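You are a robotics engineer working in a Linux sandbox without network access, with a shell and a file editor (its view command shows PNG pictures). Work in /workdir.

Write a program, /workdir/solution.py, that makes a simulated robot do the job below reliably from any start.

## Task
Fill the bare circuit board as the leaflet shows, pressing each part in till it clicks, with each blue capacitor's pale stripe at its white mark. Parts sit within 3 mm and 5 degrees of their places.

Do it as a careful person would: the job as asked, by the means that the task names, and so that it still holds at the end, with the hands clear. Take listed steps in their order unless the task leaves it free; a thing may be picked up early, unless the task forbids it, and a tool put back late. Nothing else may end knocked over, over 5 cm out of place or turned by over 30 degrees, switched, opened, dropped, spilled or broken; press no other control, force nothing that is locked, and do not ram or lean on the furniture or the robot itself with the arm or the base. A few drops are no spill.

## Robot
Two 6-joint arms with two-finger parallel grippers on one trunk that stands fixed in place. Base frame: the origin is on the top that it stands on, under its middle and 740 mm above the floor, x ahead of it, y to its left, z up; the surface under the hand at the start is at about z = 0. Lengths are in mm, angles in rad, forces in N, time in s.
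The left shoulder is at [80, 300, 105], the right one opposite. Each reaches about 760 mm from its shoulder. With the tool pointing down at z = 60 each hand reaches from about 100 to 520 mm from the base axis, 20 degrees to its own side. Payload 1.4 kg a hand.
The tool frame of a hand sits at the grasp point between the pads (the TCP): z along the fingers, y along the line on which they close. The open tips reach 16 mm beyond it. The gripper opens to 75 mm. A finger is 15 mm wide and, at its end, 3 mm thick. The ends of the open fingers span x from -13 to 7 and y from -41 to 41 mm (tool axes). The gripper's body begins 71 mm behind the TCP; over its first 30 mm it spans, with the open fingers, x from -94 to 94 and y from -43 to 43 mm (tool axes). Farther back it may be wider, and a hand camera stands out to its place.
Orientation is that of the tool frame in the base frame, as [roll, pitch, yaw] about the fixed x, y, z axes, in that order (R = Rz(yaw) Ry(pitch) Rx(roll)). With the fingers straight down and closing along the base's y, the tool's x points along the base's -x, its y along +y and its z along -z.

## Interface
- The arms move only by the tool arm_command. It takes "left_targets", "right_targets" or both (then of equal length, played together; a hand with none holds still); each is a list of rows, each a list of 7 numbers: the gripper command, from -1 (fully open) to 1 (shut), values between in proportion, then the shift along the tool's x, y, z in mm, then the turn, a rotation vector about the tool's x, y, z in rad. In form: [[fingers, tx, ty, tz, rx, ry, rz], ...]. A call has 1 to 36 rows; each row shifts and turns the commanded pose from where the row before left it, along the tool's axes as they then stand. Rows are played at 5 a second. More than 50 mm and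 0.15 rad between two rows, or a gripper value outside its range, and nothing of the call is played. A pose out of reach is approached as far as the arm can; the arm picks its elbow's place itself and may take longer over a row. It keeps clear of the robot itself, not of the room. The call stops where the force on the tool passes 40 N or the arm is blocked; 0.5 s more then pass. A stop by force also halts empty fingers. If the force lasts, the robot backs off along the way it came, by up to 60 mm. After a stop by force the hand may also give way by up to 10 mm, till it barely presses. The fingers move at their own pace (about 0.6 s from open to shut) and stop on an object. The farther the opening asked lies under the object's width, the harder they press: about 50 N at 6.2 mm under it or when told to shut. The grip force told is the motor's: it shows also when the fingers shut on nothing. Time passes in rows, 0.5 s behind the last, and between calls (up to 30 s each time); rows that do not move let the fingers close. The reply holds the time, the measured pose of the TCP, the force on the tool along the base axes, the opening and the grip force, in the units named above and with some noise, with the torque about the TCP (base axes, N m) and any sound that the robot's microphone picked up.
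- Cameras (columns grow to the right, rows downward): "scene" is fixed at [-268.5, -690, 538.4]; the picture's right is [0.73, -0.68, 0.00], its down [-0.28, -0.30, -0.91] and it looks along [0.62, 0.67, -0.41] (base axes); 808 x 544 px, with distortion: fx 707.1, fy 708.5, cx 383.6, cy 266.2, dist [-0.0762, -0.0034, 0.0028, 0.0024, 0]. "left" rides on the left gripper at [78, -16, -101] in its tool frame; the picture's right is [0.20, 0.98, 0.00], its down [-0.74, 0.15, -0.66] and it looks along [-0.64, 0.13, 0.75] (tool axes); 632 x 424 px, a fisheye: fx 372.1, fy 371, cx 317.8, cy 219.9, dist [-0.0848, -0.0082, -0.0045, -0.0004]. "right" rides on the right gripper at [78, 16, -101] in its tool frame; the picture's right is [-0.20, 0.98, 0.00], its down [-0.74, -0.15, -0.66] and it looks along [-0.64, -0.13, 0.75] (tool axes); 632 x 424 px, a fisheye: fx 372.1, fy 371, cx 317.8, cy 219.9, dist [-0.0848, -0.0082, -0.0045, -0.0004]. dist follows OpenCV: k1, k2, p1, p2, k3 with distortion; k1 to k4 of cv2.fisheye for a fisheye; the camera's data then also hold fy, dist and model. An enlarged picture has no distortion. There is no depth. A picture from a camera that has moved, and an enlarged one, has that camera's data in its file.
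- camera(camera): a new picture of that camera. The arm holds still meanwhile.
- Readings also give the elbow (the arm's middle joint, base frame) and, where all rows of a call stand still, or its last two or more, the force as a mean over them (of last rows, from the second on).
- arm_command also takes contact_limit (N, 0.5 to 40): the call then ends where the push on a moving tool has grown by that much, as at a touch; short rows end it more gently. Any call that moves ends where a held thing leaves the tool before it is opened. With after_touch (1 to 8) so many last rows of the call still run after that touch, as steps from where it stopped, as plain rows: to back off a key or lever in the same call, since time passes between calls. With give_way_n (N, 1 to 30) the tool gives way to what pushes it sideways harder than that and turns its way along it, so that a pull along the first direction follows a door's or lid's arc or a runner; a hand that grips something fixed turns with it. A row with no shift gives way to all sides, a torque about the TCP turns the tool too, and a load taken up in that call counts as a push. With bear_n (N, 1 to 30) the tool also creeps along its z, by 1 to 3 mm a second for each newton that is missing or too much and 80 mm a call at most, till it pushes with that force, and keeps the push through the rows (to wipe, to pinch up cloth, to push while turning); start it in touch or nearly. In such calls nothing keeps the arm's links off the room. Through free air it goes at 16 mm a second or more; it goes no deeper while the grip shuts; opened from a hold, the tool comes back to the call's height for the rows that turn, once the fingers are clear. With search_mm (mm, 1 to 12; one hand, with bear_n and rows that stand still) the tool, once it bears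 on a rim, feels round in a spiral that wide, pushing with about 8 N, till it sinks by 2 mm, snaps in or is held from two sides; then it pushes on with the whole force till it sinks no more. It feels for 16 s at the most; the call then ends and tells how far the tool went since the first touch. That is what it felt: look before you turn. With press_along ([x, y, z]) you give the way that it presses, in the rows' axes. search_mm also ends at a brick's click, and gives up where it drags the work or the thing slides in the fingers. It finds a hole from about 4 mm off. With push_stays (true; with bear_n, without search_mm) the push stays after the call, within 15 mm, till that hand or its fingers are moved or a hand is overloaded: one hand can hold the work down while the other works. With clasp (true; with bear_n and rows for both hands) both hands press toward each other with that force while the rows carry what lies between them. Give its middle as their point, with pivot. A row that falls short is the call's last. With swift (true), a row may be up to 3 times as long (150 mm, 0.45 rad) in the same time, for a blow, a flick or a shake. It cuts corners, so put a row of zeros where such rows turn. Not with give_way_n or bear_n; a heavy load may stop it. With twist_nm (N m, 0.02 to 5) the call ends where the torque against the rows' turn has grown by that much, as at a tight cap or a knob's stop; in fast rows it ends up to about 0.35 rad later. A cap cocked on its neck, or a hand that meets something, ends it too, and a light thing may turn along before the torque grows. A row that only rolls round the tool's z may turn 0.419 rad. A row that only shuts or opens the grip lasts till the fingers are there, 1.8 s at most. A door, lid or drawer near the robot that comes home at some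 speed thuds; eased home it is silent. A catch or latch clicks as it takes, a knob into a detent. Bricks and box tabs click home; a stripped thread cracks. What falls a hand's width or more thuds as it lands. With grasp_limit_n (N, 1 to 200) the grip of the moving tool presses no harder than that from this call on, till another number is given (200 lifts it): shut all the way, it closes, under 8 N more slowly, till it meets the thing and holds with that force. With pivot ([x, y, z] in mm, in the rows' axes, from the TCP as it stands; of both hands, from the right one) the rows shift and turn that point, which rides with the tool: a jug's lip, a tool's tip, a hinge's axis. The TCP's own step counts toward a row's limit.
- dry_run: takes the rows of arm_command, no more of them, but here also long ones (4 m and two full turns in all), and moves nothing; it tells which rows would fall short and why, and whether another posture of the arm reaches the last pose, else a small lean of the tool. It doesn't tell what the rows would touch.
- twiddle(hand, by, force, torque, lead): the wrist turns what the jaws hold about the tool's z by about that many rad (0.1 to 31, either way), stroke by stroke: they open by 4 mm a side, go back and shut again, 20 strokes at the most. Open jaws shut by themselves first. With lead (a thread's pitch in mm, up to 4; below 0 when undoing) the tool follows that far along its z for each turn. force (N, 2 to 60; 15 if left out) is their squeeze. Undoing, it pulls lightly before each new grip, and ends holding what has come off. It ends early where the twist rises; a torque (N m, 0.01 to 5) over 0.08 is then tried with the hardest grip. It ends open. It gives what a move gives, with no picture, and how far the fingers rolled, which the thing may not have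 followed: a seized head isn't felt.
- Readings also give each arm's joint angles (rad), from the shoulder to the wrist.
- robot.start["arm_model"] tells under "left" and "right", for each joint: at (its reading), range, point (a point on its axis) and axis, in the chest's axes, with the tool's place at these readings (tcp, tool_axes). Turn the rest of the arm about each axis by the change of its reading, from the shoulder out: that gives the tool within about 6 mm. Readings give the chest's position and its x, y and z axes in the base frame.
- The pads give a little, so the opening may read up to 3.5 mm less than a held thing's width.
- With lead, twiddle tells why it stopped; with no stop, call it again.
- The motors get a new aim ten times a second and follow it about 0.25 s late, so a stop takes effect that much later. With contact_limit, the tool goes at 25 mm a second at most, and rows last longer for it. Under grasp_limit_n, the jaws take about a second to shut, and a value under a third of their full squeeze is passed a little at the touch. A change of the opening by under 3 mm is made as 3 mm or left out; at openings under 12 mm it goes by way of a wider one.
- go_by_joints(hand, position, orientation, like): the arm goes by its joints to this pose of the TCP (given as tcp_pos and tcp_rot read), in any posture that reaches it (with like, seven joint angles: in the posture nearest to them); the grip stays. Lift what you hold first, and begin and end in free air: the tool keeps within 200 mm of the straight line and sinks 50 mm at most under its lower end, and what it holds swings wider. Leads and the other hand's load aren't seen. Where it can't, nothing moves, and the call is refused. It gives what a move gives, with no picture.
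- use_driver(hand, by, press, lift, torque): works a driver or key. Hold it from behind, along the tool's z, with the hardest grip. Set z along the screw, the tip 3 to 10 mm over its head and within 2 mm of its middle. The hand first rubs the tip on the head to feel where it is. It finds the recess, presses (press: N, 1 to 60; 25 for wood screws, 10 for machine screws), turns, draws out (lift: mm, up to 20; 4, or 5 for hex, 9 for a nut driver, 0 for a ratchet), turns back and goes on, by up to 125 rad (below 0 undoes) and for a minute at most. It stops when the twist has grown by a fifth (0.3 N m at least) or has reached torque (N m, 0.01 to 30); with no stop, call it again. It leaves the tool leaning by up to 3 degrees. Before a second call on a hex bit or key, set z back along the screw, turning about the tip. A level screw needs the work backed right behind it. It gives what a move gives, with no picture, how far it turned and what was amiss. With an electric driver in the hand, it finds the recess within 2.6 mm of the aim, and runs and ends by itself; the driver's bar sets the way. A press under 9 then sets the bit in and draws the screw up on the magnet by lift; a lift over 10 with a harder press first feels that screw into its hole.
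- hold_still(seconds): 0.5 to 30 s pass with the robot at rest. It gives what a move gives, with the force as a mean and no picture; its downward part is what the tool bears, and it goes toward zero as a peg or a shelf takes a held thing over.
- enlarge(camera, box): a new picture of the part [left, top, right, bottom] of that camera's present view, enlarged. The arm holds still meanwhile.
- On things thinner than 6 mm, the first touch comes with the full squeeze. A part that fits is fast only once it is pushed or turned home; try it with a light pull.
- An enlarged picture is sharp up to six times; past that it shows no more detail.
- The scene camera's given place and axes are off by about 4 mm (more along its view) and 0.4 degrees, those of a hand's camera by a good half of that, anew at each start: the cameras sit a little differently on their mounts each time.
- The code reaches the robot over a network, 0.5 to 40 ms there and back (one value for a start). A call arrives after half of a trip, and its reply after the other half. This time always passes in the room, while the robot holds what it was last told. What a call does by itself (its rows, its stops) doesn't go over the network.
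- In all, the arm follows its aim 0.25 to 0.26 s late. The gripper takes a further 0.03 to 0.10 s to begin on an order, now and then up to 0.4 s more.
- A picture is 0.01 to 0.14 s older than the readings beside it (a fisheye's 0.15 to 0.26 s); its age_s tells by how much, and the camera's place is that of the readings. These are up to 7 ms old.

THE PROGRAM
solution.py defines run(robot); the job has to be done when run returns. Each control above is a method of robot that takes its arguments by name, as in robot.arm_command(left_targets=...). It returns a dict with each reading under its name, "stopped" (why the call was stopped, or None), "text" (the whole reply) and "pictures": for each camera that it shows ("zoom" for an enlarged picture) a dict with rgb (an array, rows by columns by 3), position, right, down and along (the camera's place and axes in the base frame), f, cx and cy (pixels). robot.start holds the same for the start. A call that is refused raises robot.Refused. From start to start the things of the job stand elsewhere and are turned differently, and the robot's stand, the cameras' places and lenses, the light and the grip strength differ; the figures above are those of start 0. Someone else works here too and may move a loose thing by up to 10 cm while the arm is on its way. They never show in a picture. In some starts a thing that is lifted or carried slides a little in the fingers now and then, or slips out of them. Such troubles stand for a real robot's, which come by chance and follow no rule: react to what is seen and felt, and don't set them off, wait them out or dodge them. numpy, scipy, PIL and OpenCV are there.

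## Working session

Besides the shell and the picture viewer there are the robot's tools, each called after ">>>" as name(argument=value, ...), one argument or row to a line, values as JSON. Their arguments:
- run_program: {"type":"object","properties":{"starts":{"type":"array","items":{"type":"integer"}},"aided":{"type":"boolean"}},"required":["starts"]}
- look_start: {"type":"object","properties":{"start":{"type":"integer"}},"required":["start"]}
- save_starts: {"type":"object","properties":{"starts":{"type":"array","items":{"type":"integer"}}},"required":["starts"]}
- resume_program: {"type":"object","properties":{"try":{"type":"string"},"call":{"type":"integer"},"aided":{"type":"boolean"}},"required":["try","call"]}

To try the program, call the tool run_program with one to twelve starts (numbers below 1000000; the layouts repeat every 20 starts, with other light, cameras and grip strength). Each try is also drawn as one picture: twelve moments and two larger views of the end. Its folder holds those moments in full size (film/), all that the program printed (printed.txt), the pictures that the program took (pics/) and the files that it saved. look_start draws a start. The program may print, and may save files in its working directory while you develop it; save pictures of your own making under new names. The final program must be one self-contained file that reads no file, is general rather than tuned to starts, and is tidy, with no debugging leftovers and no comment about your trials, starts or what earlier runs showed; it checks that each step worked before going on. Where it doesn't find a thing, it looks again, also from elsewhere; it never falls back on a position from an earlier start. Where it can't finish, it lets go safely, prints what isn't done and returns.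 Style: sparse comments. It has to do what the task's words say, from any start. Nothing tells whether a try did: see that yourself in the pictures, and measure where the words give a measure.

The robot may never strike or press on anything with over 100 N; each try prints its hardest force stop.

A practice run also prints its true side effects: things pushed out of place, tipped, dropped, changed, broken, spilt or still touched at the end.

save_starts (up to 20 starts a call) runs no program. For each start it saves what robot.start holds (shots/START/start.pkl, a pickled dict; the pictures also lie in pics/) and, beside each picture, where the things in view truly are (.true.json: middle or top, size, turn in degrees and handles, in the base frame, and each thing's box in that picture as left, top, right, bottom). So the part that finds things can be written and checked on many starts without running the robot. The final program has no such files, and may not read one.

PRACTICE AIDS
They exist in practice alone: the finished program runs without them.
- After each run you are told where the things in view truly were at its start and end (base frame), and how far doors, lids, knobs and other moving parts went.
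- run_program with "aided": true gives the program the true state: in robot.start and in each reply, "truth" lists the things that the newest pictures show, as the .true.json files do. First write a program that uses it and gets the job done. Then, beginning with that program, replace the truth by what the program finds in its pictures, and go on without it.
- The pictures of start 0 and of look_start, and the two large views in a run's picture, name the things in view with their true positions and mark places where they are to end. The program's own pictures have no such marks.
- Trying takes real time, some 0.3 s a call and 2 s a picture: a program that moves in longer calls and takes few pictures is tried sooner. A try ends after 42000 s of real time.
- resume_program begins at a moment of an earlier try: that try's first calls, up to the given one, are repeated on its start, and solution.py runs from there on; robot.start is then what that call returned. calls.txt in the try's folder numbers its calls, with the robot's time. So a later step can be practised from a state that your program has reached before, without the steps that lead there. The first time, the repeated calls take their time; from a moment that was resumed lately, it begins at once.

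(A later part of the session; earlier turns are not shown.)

>>> run_program(
  starts=[25,46,47],
  aided=true,
)

```text
start 25: the program ran to its end; ended at 2712 s after 1525 calls; force stops 0; side effects: none; picture: runs/026_start25/film.png
truly, at the start (base frame, mm): cartridge fuse middle [486.0, -225.0, 20.0], turned -123.0 degrees; white header middle [192.0, 131.0, 20.0], turned 174.0 degrees; red header middle [300.0, 2.0, 20.0], turned -58.0 degrees; film capacitor middle [288.0, 132.0, 21.0], turned -164.0 degrees; film capacitor middle [321.0, -391.0, 21.0], turned -167.0 degrees; power relay middle [254.0, 63.0, 28.0], turned 23.0 degrees; cement resistor middle [373.0, 106.0, 20.0], turned -155.0 degrees; cement resistor middle [207.0, -72.0, 20.0], turned -144.0 degrees; finned rectifier middle [237.0, -162.0, 23.0], turned 42.0 degrees; ring choke middle [270.0, -353.0, 27.0], turned 171.0 degrees; electrolytic capacitor middle [426.0, 67.0, 30.0], turned 99.0 degrees; electrolytic capacitor middle [382.0, 4.0, 30.0], turned -6.0 degrees; electrolytic capacitor middle [376.0, -347.0, 30.0], turned 41.0 degrees; electrolytic capacitor middle [456.0, -391.0, 31.0], turned -50.0 degrees; bare board middle [353.0, -120.0, 38.0], turned -90.0 degrees; board kit pallet middle [443.0, -120.0, 20.0], turned -90.0 degrees
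truly, at the end (base frame, mm): cartridge fuse middle [307.0, -132.0, 42.0], turned -90.0 degrees; white header middle [307.0, -42.0, 37.0], turned 90.0 degrees; red header middle [307.0, -204.0, 37.0], turned 89.0 degrees; film capacitor middle [349.0, -98.0, 41.0], turned 90.0 degrees; film capacitor middle [349.0, -138.0, 41.0], turned -90.0 degrees; power relay middle [349.0, -52.0, 41.0], turned -90.0 degrees; cement resistor middle [307.0, -93.0, 43.0], turned 90.0 degrees; cement resistor middle [307.0, -70.0, 44.0], turned 90.0 degrees; finned rectifier middle [308.0, -176.0, 47.0], turned -90.0 degrees; ring choke middle [349.0, -184.0, 49.0], turned 90.0 degrees; electrolytic capacitor middle [394.0, -183.0, 56.0], turned -90.0 degrees; electrolytic capacitor middle [394.0, -99.0, 56.0], turned -90.0 degrees; electrolytic capacitor middle [394.0, -57.0, 56.0], turned -90.0 degrees; electrolytic capacitor middle [394.0, -141.0, 56.0], turned -90.0 degrees; bare board middle [353.0, -120.0, 38.0], turned -90.0 degrees; leaflet middle [614.0, -120.0, 148.0], turned -90.0 degrees
14 seated 1525 calls 269 s cpu

start 46: the program ran to its end; ended at 862 s after 432 calls; force stops 0; side effects: none; picture: runs/026_start46/film.png
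truly, at the start (base frame, mm): cartridge fuse middle [468.0, -18.0, 20.0], turned -68.0 degrees; white header middle [446.0, 118.0, 20.0], turned 22.0 degrees; red header middle [318.0, -200.0, 20.0], turned 17.0 degrees; film capacitor middle [296.0, 255.0, 21.0], turned -18.0 degrees; film capacitor middle [382.0, -168.0, 21.0], turned 136.0 degrees; power relay middle [407.0, 182.0, 28.0], turned -84.0 degrees; cement resistor middle [150.0, -77.0, 7.0], turned 157.0 degrees; cement resistor middle [194.0, -29.0, 20.0], turned 97.0 degrees; finned rectifier middle [225.0, 110.0, 23.0], turned -103.0 degrees; ring choke middle [453.0, -268.0, 24.0], turned -113.0 degrees; electrolytic capacitor middle [380.0, 280.0, 31.0], turned 140.0 degrees; electrolytic capacitor middle [486.0, 173.0, 31.0], turned -21.0 degrees; electrolytic capacitor middle [439.0, -169.0, 30.0], turned -74.0 degrees; electrolytic capacitor middle [410.0, -251.0, 31.0], turned 2.0 degrees; bare board middle [353.0, 30.0, 38.0], turned -90.0 degrees; board kit pallet middle [443.0, 30.0, 20.0], turned -90.0 degrees
truly, at the end (base frame, mm): cartridge fuse middle [308.0, 18.0, 43.0], turned -90.0 degrees; red header middle [298.0, -190.0, 21.0], turned 65.0 degrees; film capacitor middle [296.0, 255.0, 21.0], turned -18.0 degrees; film capacitor middle [382.0, -168.0, 21.0], turned 136.0 degrees; power relay middle [407.0, 182.0, 28.0], turned -84.0 degrees; cement resistor middle [150.0, -77.0, 7.0], turned 157.0 degrees; cement resistor middle [194.0, -29.0, 20.0], turned 97.0 degrees; finned rectifier middle [225.0, 110.0, 23.0], turned -103.0 degrees; ring choke middle [453.0, -268.0, 24.0], turned -113.0 degrees; electrolytic capacitor middle [380.0, 280.0, 31.0], turned 140.0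 degrees; electrolytic capacitor middle [486.0, 173.0, 31.0], turned -21.0 degrees; electrolytic capacitor middle [439.0, -169.0, 30.0], turned -74.0 degrees; electrolytic capacitor middle [412.0, -250.0, 30.0], turned 10.0 degrees; bare board middle [354.0, 30.0, 38.0], turned -90.0 degrees; leaflet middle [614.0, 30.0, 148.0], turned -90.0 degrees; board kit pallet middle [443.0, 30.0, 20.0], turned -90.0 degrees
1 seated 432 calls 92 s cpu

start 47: the program ran to its end; ended at 1598 s after 838 calls; force stops 0; side effects: cb bridge is still touched; picture: runs/026_start47/film.png
truly, at the start (base frame, mm): cartridge fuse middle [267.0, -18.0, 20.0], turned 171.0 degrees; white header middle [348.0, -179.0, 20.0], turned 78.0 degrees; red header middle [239.0, -223.0, 20.0], turned -14.0 degrees; film capacitor middle [393.0, 182.0, 21.0], turned 165.0 degrees; film capacitor middle [374.0, -333.0, 12.0], turned 93.0 degrees; power relay middle [524.0, 4.0, 28.0], turned -109.0 degrees; cement resistor middle [329.0, 155.0, 20.0], turned 149.0 degrees; cement resistor middle [250.0, 80.0, 20.0], turned 130.0 degrees; finned rectifier middle [427.0, -177.0, 23.0], turned -80.0 degrees; ring choke middle [501.0, -53.0, 25.0], turned 4.0 degrees; electrolytic capacitor middle [483.0, 250.0, 31.0], turned 66.0 degrees; electrolytic capacitor middle [533.0, 106.0, 31.0], turned -5.0 degrees; electrolytic capacitor middle [527.0, -148.0, 31.0], turned 16.0 degrees; electrolytic capacitor middle [517.0, -220.0, 31.0], turned -79.0 degrees; bare board middle [403.0, -20.0, 38.0], turned -90.0 degrees; board kit pallet middle [493.0, -20.0, 20.0], turned -90.0 degrees
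truly, at the end (base frame, mm): cartridge fuse middle [357.0, -33.0, 42.0], turned -90.0 degrees; white header middle [357.0, 57.0, 37.0], turned 90.0 degrees; red header middle [357.0, -105.0, 37.0], turned -90.0 degrees; film capacitor middle [399.0, -39.0, 41.0], turned 90.0 degrees; film capacitor middle [399.0, 2.0, 41.0], turned 90.0 degrees; power relay middle [399.0, 48.0, 41.0], turned -90.0 degrees; cement resistor middle [357.0, 29.0, 43.0], turned -90.0 degrees; cement resistor middle [357.0, 5.0, 43.0], turned -90.0 degrees; finned rectifier middle [359.0, -77.0, 48.0], turned -90.0 degrees; ring choke middle [501.0, -53.0, 25.0], turned 4.0 degrees; electrolytic capacitor middle [483.0, 250.0, 31.0], turned 66.0 degrees; electrolytic capacitor middle [533.0, 106.0, 31.0], turned -5.0 degrees; electrolytic capacitor middle [527.0, -148.0, 31.0], turned 16.0 degrees; electrolytic capacitor middle [517.0, -220.0, 31.0], turned -79.0 degrees; bare board middle [403.0, -20.0, 38.0], turned -90.0 degrees; board kit pallet middle [493.0, -20.0, 20.0], turned -90.0 degrees
8 seated 838 calls 154 s cpu
```

```bash
cd /workdir; python dev/sum.py 026
```

```text
026_start25
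  189 fuse: NOPLAN pick inse..p4.3 snap7
  228 red header: pick hand inse..p1. snap3
  272 white header: pick hand inse..p1.1 snap5
  324 film capacitor: pick hand inse...p4.5 snap4
  375 film capacitor: pick hand inse...p2.5 snap3
  422 relay: pick [424 the relay is not where it was] find2 pick hand inse..p4.7 snap5
  494 resistor: pick hand inse..p4. snap4
  550 resistor: pick hand inse....p3.1 snap4
  605 rectifier: pick [617 the left hand did not get hold of the rectifier] find2 pick hand inse..p0.9 snap4
  682 choke: pick hand inse. [719 the choke has shifted in the fingers] inse.p-1.8.....p-1.6.. [763 the choke has shifted in the fingers] inse. [776 the choke has shifted in the fingers] set_ put_ find2 pick [809 the left hand did not get hold of the choke] find2 pick hand inse..p1.9..p0.8.p1..p6..p1...p1.... [942 the choke did not go into its place] inse..p2.7 snap4
  968 capacitor: pick hand inse...p5.1.p5. snap7
  1027 capacitor: pick hand inse.....p5.2.p5.1.p5.1.p5..p3.1 snap21
  1132 capacitor: pick hand inse...........p5.1 [1209 the capacitor has shifted in the fingers] hand hand inse......... [1288 the capacitor has shifted in the fingers] inse... [1308 the capacitor has shifted in the fingers] set_ put_ pick inse.....p5...p5...... [1383 the capacitor did not go into its place] inse....p4.2 snap4
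  1415 capacitor: pick hand inse...... [1471 the capacitor has shifted in the fingers] hand hand inse...p2.8 snap3
026_start46
  186 fuse: pick inse.... [218 the right arm could not reach]. [224 the right arm could not reach]. [230 the right arm could not reach]. [236 the right arm could not reach]. [242 the right arm could not reach]. [248 the right arm could not reach]. [254 the right arm could not reach]. [260 the right arm could not reach] snap17
  . [265 the right arm could not reach] pick [285 the right hand did not get hold of the red header] find2 pick [314 the right hand did not get hold of the red header] find2 pick [343 the right hand did not get hold of the red header] find2 pick [372 the right hand did not get hold of the red header] find2 pick [413 the right hand did not get hold of the red header] find2 [432 the right arm could not reach]
026_start47
  201 fuse: pick inse....p2.3 snap3
  242 red header: pick hand inse..p-0.4.p0.4 snap6
  297 white header: pick hand inse....p-0.5.p0.5 snap6
  361 film capacitor: pick hand inse..p4.4 snap4
   find pick hand inse...p5.7.p3.3 snap6
  542 relay: pick inse..p2..p2.1.p2.1.p2.2.p2..p2.1 snap20
  621 resistor: pick hand inse...p1.6.p0.3 snap7
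  682 resistor: pick hand inse..p3.2 snap3
   [733 the left arm has no free way] pick [735 the left arm has no free way] pick [737 the left arm has no free way] pick hand inse..p-0.1 [787 the left arm could not reach]. [792 the left arm could not reach]. [797 the left arm could not reach]. [802 the left arm could not reach]. [807 the left arm could not reach]. [812 the left arm could not reach]. [817 the left arm could not reach]. [822 the left arm could not reach]. [827 the left arm could not reach]. [832 the left arm could not reach]. [837 the left arm could not reach] [838 the rectifier did not go into its place]
```

```bash
cd /workdir && awk '$1>=196 && $1<=226' runs/026_start46/trace.txt | grep -v -E 'width|fit' | cut -c1-230; echo ...; awk '$1>=258 && $1<=287' runs/026_start46/trace.txt | cut -c1-200; echo ...; awk '$1>=428' runs/026_start46/trace.txt | cut -c1-230
```

```text
196    settle 1.3->0.6 in 1
199 plan fuse 0.7 r 1.4 1s
199  insert t=474
203    sight #17 right [-0.1 -0.1  0.1 -0.1  0.   0.1] [-0.1 -0.1  0.1]
204    sight #18 left [ 0.2 -0.4 -0.3 -0.  -0.3  0. ] [ 0.2 -0.4 -0.2]
207   peck [-1.3  1.1  6.6] [-1.8  1.1  7.6] [1.9 0.  0.9]
210   peck [0.  1.  4.9] [-0.1  1.   5.4] [0.9 0.  0.2]
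213   peck [-0.1 -1.3  5.4] [ 0.  -1.3  4.8] [-1.1 -0.  -0.2]
216   peck [-0.1 -0.7  5.5] [-0.  -0.7  5. ] [-0.9 -0.  -0.1]
217    press [  0.  -28.  -14.3  22.4 -12.   -0. ] [0.2 0.1 6.1] [-50.  -12.1  48.6]
218    ! right None ['right hand out of reach, approached as far as the arm can: row 5 (row 5: the arm would meet the other arm; short by 3.0 mm and 0.0 rad)']
218 SETBACK the right arm could not reach
219    press [ 0.  -0.  -0.3  0.7  0.   0.2] [-0.2  0.3  5.8] [-50.2 -12.1  47.9]
222   peck [ 0.1 -0.5  3.8] [-0.1 -0.5  4.2] [ 0.9 -0.   0.3]
223    press [  0.  -29.1 -13.6  20.6 -13.   -0. ] [0.2 1.6 8.9] [-50.3 -11.6  46.7]
224    ! right None ['right hand out of reach, approached as far as the arm can: row 1 (row 1: the arm would meet the other arm; short by 3.0 mm and 0.0 rad)']
224 SETBACK the right arm could not reach
225    press [ 0.   0.2 -1.3  1.7  0.   0. ] [ 0.3 -0.7  7.8] [-50.4 -11.7  47. ]
...
258    fit #29 e0.44 c-0.05 [-0.1  0.  -0.   0.1  0.  -0.3] [-0.   0.  -0.   0.1  0.  -0.3]
258   peck [-0.1 -0.6  2. ] [ 0.  -0.6  2.2] [ 0.4 -0.  -0.3]
259    press [ -0.8 -33.2  -6.6  15.1  -9.   -0.5] [-2.1  0.4  7.3] [-49.8 -11.8  44.7]
260    ! right None ['right hand out of reach, approached as far as the arm can: row 1 (row 1: the arm would meet the other arm; short by 3.0 mm and 0.0 rad)']
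260 SETBACK the right arm could not reach
261    press [ 0.  -0.6  0.   0.4 -2.   1. ] [-1.5 -0.8  5.6] [-49.5 -12.   45. ]
262    ! right None ['heard: snap']
264    fit #30 e0.48 c-0.06 [-0.   0.1  0.   0.4 -0.  -0.1] [-0.   0.1 -0.   0.4 -0.  -0.1]
264   peck [-0.1 -0.5  1.4] [ 0.1 -0.5  1.6] [ 0.4 -0.  -0.3]
265    ! right None ['right hand out of reach, approached as far as the arm can: row 2 (row 2: the arm would meet the other arm; short by 3.0 mm and 0.0 rad)']
265 SETBACK the right arm could not reach
266    press [-0.4 -0.5  0.   0.   0.6  0.8] [-2.3 -0.3  7.2] [-49.3 -11.9  44.4]
267    width right 15.5 15.5
268    OFF right [ -3.3  23.1  34.1 -68.9  -2.3  -1.5]
269 plan red header 0 rl 6.8 3s
269  pick t=588
270    OFF right [  8.2  44.7  37.4 -90.4   4.5 -12.7]
271    fit #31 e0.80 c0.50 [-0.1  0.3  0.4 -0.3 -0.1  0. ]
272    OFF right [ 11.3  27.5  14.3 -76.1  19.3 -20.4]
277    settle 15.8->16.6 in 5
278    OFF right [  9.3  11.   -5.2 -50.2  36.4  -6.2]
283    settle 13.3->13.8 in 5
284    width right 27.7 27.8
285    OFF right [  -8.    38.3   53.  -100.7   11.2   -0.2]
285 SETBACK the right hand did not get hold of the red header
285  recover t=613
286    width left 0.0 0.0
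287    OFF right [  -8.    38.3   53.  -100.7   11.2   -0.2]
287    width right 27.7 27.6
...
430    OFF right [  45.6  -22.   102.1 -127.5  -21.2  -57. ]
432    ! right None ['right hand out of reach, approached as far as the arm can: row 1 (row 1: joint 6 at its end (1 is at the shoulder); short by 10.0 mm and 0.0 rad)']
432 SETBACK the right arm could not reach
```

```bash
cd /workdir && awk '$1>=556 && $1<=582' runs/026_start47/trace.txt | grep -v -E 'width' | cut -c1-170; echo ...; awk '$1>=728 && $1<=740' runs/026_start47/trace.txt | cut -c1-200; echo ...; awk '$1>=774 && $1<=792' runs/026_start47/trace.txt | cut -c1-230
```

```text
556    settle 2.6->1.2 in 5
558    OFF right [  0.8 -24.2  44.9 -22.7  -2.9   6. ]
559    fit #72 e0.66 c0.12 [ 1.5 -0.2  0.3  0.5 -0.8  1.2]
559 plan relay 0.7 r 3.1 0s
559  insert t=1134
563    sight #73 right [-0.5  0.3 -0.5 -0.  -0.1  0.1] [-0.4  0.3 -0.5]
564    sight #74 left [ 0.3  0.3 -0.3 -0.1 -0.2 -0. ] [ 0.3  0.2 -0.3]
567    fit #75 e0.74 c0.53 [-1.9  0.3  1.  -0.7  1.8 -1. ] [-1.9  0.3  0.9 -0.7  1.8 -1. ]
567   peck [-5.   2.6  9. ] [-5.   2.7  9.6] [-5.1  2.7  9.5] [-0.6  1.9 -0.1]
570    fit #76 e0.69 c0.48 [-0.1  0.   0.  -0.1  0.2  0.1] [-0.1  0.  -0.  -0.1  0.2  0.1]
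570   peck [-0.3  0.2  5.8] [-0.3  0.1  6. ] [-0.2  0.1  5.8] [0.2 0.5 0.1]
571    press [  1.2 -35.6 -17.8 -54.8 -15.3  -3.1] [0.1 1.7 5.4] [-5.6 68.4 37.7]
572    press [   1.2  -66.4  -39.9 -103.9  -27.1   -4.2] [ 0.4  0.7 10.2] [-7.7 67.3 34.3]
574    fit #77 e0.73 c0.52 [ 0.2 -0.1 -0.   0.  -0.2 -0.1] [ 2.  -0.6  1.2  0.1 -0.7 -0.1]
574   probe [-1.6 -0.7  2. ] [-1.6 -0.8  2.2] [-1.4 -0.7  2.1] [-0.1  0.7  0.4]
575    press [-0.8 -3.6 -1.6 -7.3 -7.9  1.8] [-1.3 -3.5 -2.6] [-4.2 68.1 37.7]
578    fit #78 e0.69 c0.51 [-0.2  0.1  0.1 -0.1  0.3  0.1] [-0.3  0.1  0.  -0.1  0.3  0.1]
578   peck [-0.3  0.1  4.3] [-0.3  0.1  4.3] [-0.2  0.1  4.4] [-0.3  0.   0.2]
579    press [  0.1 -34.2 -21.  -51.1 -17.2  -1.1] [0.  0.7 5.2] [-5.5 67.7 36.6]
580    press [  2.4 -69.3 -41.9 -99.6 -32.2  -3.8] [ 1.5  2.5 11.9] [-7.8 67.7 34.9]
582    fit #79 e0.72 c0.46 [ 0.1 -0.  -0.   0.  -0.2 -0.2] [ 2.  -0.9  1.3  0.  -0.6 -0.2]
582   probe [-1.6 -0.6  2.1] [-1.6 -0.7  2.1] [-1.5 -0.6  2.2] [-0.4  0.1  0.2]
...
729    fit #108 e0.50 c0.50 [ 0.  -0.  -0.  -0.1  0.1 -0.2] [ 0.  -0.  -0.  -0.1  0.1 -0.2]
729   probe [ 0.1 -0.1  3.2] [-0.1 -0.1  3.1] [-1.  -1.9  1.7]
730    ! right None ['heard: snap']
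730    press [  0.  -76.1 -50.8  -8.8 -36.7   2.4] [ 1.   0.4 15.2] [-49.1  25.8  31.2]
731    press [ 0.  -4.8 -3.8  2.3 -5.3  0. ] [1.1 0.  2. ] [-47.9  25.8  34.2]
732    width right 15.0 15.0
733 SETBACK the left arm has no free way
733  recover t=1425
734    width left 21.9 21.9
735    width right 15.0 15.0
735 plan rectifier 0 rl 2.6 0s
735  pick t=1428
735 SETBACK the left arm has no free way
735  recover t=1428
736    width left 21.9 21.9
737    width right 15.0 15.0
737 plan rectifier 0 rl 2.6 0s
737  pick t=1432
737 SETBACK the left arm has no free way
737  recover t=1432
738    width left 21.9 21.9
739    width right 15.0 15.0
739 plan rectifier 0 rl 2.6 0s
739  pick t=1436
...
775    sight #113 left [-0.2  0.3 -0.5 -0.   0.  -0.2] [-0.1  0.3 -0.5]
776    sight #114 right [ 0.4  0.2  0.5 -0.1 -0.2 -0.2] [0.4 0.2 0.5]
779    fit #115 e0.66 c-0.06 [-0.2  0.  -0.1  0.1 -1.2  0.2] [-0.3 -0.  -0.2  0.1 -1.1  0.2]
779   peck [-0.   2.9  5.4] [-0.1  2.9  5.3] [0.1 2.9 5.1] [ 0.6 -1.1  0.5]
782    fit #116 e0.65 c-0.05 [-0.3 -0.   0.1  0.   0.9  0.2] [-0.3  0.   0.1  0.   0.9  0.2]
782   peck [-0.2 -0.3  0.9] [-0.2 -0.3  1.1] [-0.2 -0.3  1. ] [0.3 0.8 0.1]
783    press [  0.  -42.7   0.7 -26.3  -3.   -1.7] [ 1.8 -1.3  5.8] [-45.  -56.4  34.2]
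784    press [  0.  -65.8 -35.4 -33.2  -3.3  -2.5] [ 0.   0.5 10.4] [-45.1 -55.2  33. ]
786    fit #117 e0.70 c-0.00 [-0.2 -0.1  0.3 -0.2 -0.3 -0.3] [-0.3 -0.9  2.  -0.4 -0.2 -0.3]
786   probe [-0.9  0.4 -0.1] [-0.8  0.4  0.1] [-1.   0.5 -0.1] [ 0.4  0.8 -0.3]
787    ! left None ['left hand out of reach, approached as far as the arm can: row 4 (row 4: the arm would meet the other arm; short by 5.0 mm and 0.017 rad)']
787 SETBACK the left arm could not reach
788    press [ 0.  -9.4 15.  -9.9  0.2  1.9] [-0.4  0.2 13. ] [-45.5 -55.1  33.2]
791    fit #118 e0.70 c-0.05 [ 0.2  0.1 -0.2  0.   0.1  0.1] [ 0.5 -0.1  1.7 -0.1  0.1  0.2]
791   peck [-1.1  0.6  0. ] [-1.1  0.6  0.1] [-1.   0.6  0.1] [0.  0.2 0.4]
792    ! left None ['left hand out of reach, approached as far as the arm can: row 3 (row 3: the arm would meet the other arm; short by 5.0 mm and 0.017 rad)']
792 SETBACK the left arm could not reach
```

```bash
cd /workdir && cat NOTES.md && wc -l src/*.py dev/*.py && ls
```

```text
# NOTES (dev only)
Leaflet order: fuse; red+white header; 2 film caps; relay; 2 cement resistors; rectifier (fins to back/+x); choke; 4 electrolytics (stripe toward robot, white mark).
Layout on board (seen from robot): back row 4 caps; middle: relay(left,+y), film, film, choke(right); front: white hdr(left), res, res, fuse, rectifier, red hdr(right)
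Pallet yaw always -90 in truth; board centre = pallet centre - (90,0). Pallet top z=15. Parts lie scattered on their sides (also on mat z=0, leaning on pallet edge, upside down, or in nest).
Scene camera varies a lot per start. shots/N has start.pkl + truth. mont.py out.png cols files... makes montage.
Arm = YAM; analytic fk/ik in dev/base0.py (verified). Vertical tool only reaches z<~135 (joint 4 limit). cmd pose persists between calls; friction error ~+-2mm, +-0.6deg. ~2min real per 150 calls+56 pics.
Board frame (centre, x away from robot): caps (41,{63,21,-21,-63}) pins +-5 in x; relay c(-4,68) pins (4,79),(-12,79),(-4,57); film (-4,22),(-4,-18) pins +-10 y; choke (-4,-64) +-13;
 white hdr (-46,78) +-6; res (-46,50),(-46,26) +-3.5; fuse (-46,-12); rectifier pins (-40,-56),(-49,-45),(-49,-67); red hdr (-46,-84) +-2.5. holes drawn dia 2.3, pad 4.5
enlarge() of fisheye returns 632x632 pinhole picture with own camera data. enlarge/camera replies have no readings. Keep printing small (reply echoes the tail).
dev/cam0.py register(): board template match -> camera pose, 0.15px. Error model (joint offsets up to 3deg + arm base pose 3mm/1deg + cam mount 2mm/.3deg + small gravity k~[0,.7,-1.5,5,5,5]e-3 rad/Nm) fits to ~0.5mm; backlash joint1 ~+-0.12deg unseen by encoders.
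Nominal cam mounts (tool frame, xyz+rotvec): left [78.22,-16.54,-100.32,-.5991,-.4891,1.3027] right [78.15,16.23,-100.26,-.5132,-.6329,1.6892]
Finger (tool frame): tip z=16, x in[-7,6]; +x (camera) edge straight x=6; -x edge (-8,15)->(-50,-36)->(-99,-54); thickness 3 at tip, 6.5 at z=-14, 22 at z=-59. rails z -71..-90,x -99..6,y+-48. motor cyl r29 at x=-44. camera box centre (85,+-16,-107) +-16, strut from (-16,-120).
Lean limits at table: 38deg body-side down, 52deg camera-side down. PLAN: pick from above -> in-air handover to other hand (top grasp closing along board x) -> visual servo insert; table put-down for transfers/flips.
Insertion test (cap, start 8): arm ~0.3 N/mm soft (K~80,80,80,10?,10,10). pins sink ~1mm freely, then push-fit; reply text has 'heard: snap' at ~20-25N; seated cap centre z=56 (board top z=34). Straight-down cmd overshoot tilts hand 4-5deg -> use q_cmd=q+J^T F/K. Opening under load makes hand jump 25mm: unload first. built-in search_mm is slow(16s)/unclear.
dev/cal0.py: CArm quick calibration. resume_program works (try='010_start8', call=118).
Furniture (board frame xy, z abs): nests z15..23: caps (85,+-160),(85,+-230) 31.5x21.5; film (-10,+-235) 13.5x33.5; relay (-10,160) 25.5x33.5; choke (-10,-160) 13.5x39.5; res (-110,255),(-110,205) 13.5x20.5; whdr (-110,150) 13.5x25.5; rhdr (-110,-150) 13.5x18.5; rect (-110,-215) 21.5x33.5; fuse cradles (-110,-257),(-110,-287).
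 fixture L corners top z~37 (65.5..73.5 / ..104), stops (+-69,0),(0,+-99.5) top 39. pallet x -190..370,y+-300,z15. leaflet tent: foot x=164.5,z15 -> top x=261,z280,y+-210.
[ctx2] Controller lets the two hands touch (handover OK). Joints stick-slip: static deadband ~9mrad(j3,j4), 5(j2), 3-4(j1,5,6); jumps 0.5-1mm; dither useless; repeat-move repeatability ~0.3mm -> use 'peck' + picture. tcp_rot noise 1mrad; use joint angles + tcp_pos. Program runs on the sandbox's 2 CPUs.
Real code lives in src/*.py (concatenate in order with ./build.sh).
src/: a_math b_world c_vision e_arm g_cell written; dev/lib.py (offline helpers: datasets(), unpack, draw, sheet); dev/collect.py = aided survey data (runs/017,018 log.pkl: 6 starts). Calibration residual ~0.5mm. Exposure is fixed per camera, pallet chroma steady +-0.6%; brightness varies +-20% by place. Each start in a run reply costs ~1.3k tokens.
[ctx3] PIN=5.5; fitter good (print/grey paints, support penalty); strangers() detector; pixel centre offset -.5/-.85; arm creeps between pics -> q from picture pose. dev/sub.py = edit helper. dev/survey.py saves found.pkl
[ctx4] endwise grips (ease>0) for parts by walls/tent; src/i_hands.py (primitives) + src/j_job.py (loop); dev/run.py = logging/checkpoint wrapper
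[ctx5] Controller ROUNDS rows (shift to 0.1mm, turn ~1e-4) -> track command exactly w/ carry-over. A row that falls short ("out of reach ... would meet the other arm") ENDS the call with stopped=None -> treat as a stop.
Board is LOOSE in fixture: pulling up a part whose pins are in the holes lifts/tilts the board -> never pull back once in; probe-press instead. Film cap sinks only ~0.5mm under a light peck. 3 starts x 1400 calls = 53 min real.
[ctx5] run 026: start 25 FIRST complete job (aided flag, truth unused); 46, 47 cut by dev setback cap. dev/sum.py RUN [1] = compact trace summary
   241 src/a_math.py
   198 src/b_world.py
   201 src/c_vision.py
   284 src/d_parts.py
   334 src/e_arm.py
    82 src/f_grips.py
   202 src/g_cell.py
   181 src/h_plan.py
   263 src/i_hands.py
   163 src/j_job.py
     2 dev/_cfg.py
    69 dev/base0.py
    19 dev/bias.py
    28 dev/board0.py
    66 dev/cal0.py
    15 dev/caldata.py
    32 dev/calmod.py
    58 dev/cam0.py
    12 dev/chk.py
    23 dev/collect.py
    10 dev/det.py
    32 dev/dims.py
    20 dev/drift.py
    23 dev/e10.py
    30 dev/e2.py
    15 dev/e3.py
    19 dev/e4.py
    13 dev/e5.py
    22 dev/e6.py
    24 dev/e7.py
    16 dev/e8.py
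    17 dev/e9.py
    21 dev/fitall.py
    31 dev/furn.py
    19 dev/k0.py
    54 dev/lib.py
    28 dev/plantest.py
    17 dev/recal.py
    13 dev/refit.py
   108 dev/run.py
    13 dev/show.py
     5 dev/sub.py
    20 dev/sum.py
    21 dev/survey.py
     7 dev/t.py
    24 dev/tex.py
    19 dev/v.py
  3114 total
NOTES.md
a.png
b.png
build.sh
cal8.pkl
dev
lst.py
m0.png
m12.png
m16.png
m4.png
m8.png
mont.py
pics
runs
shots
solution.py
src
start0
```

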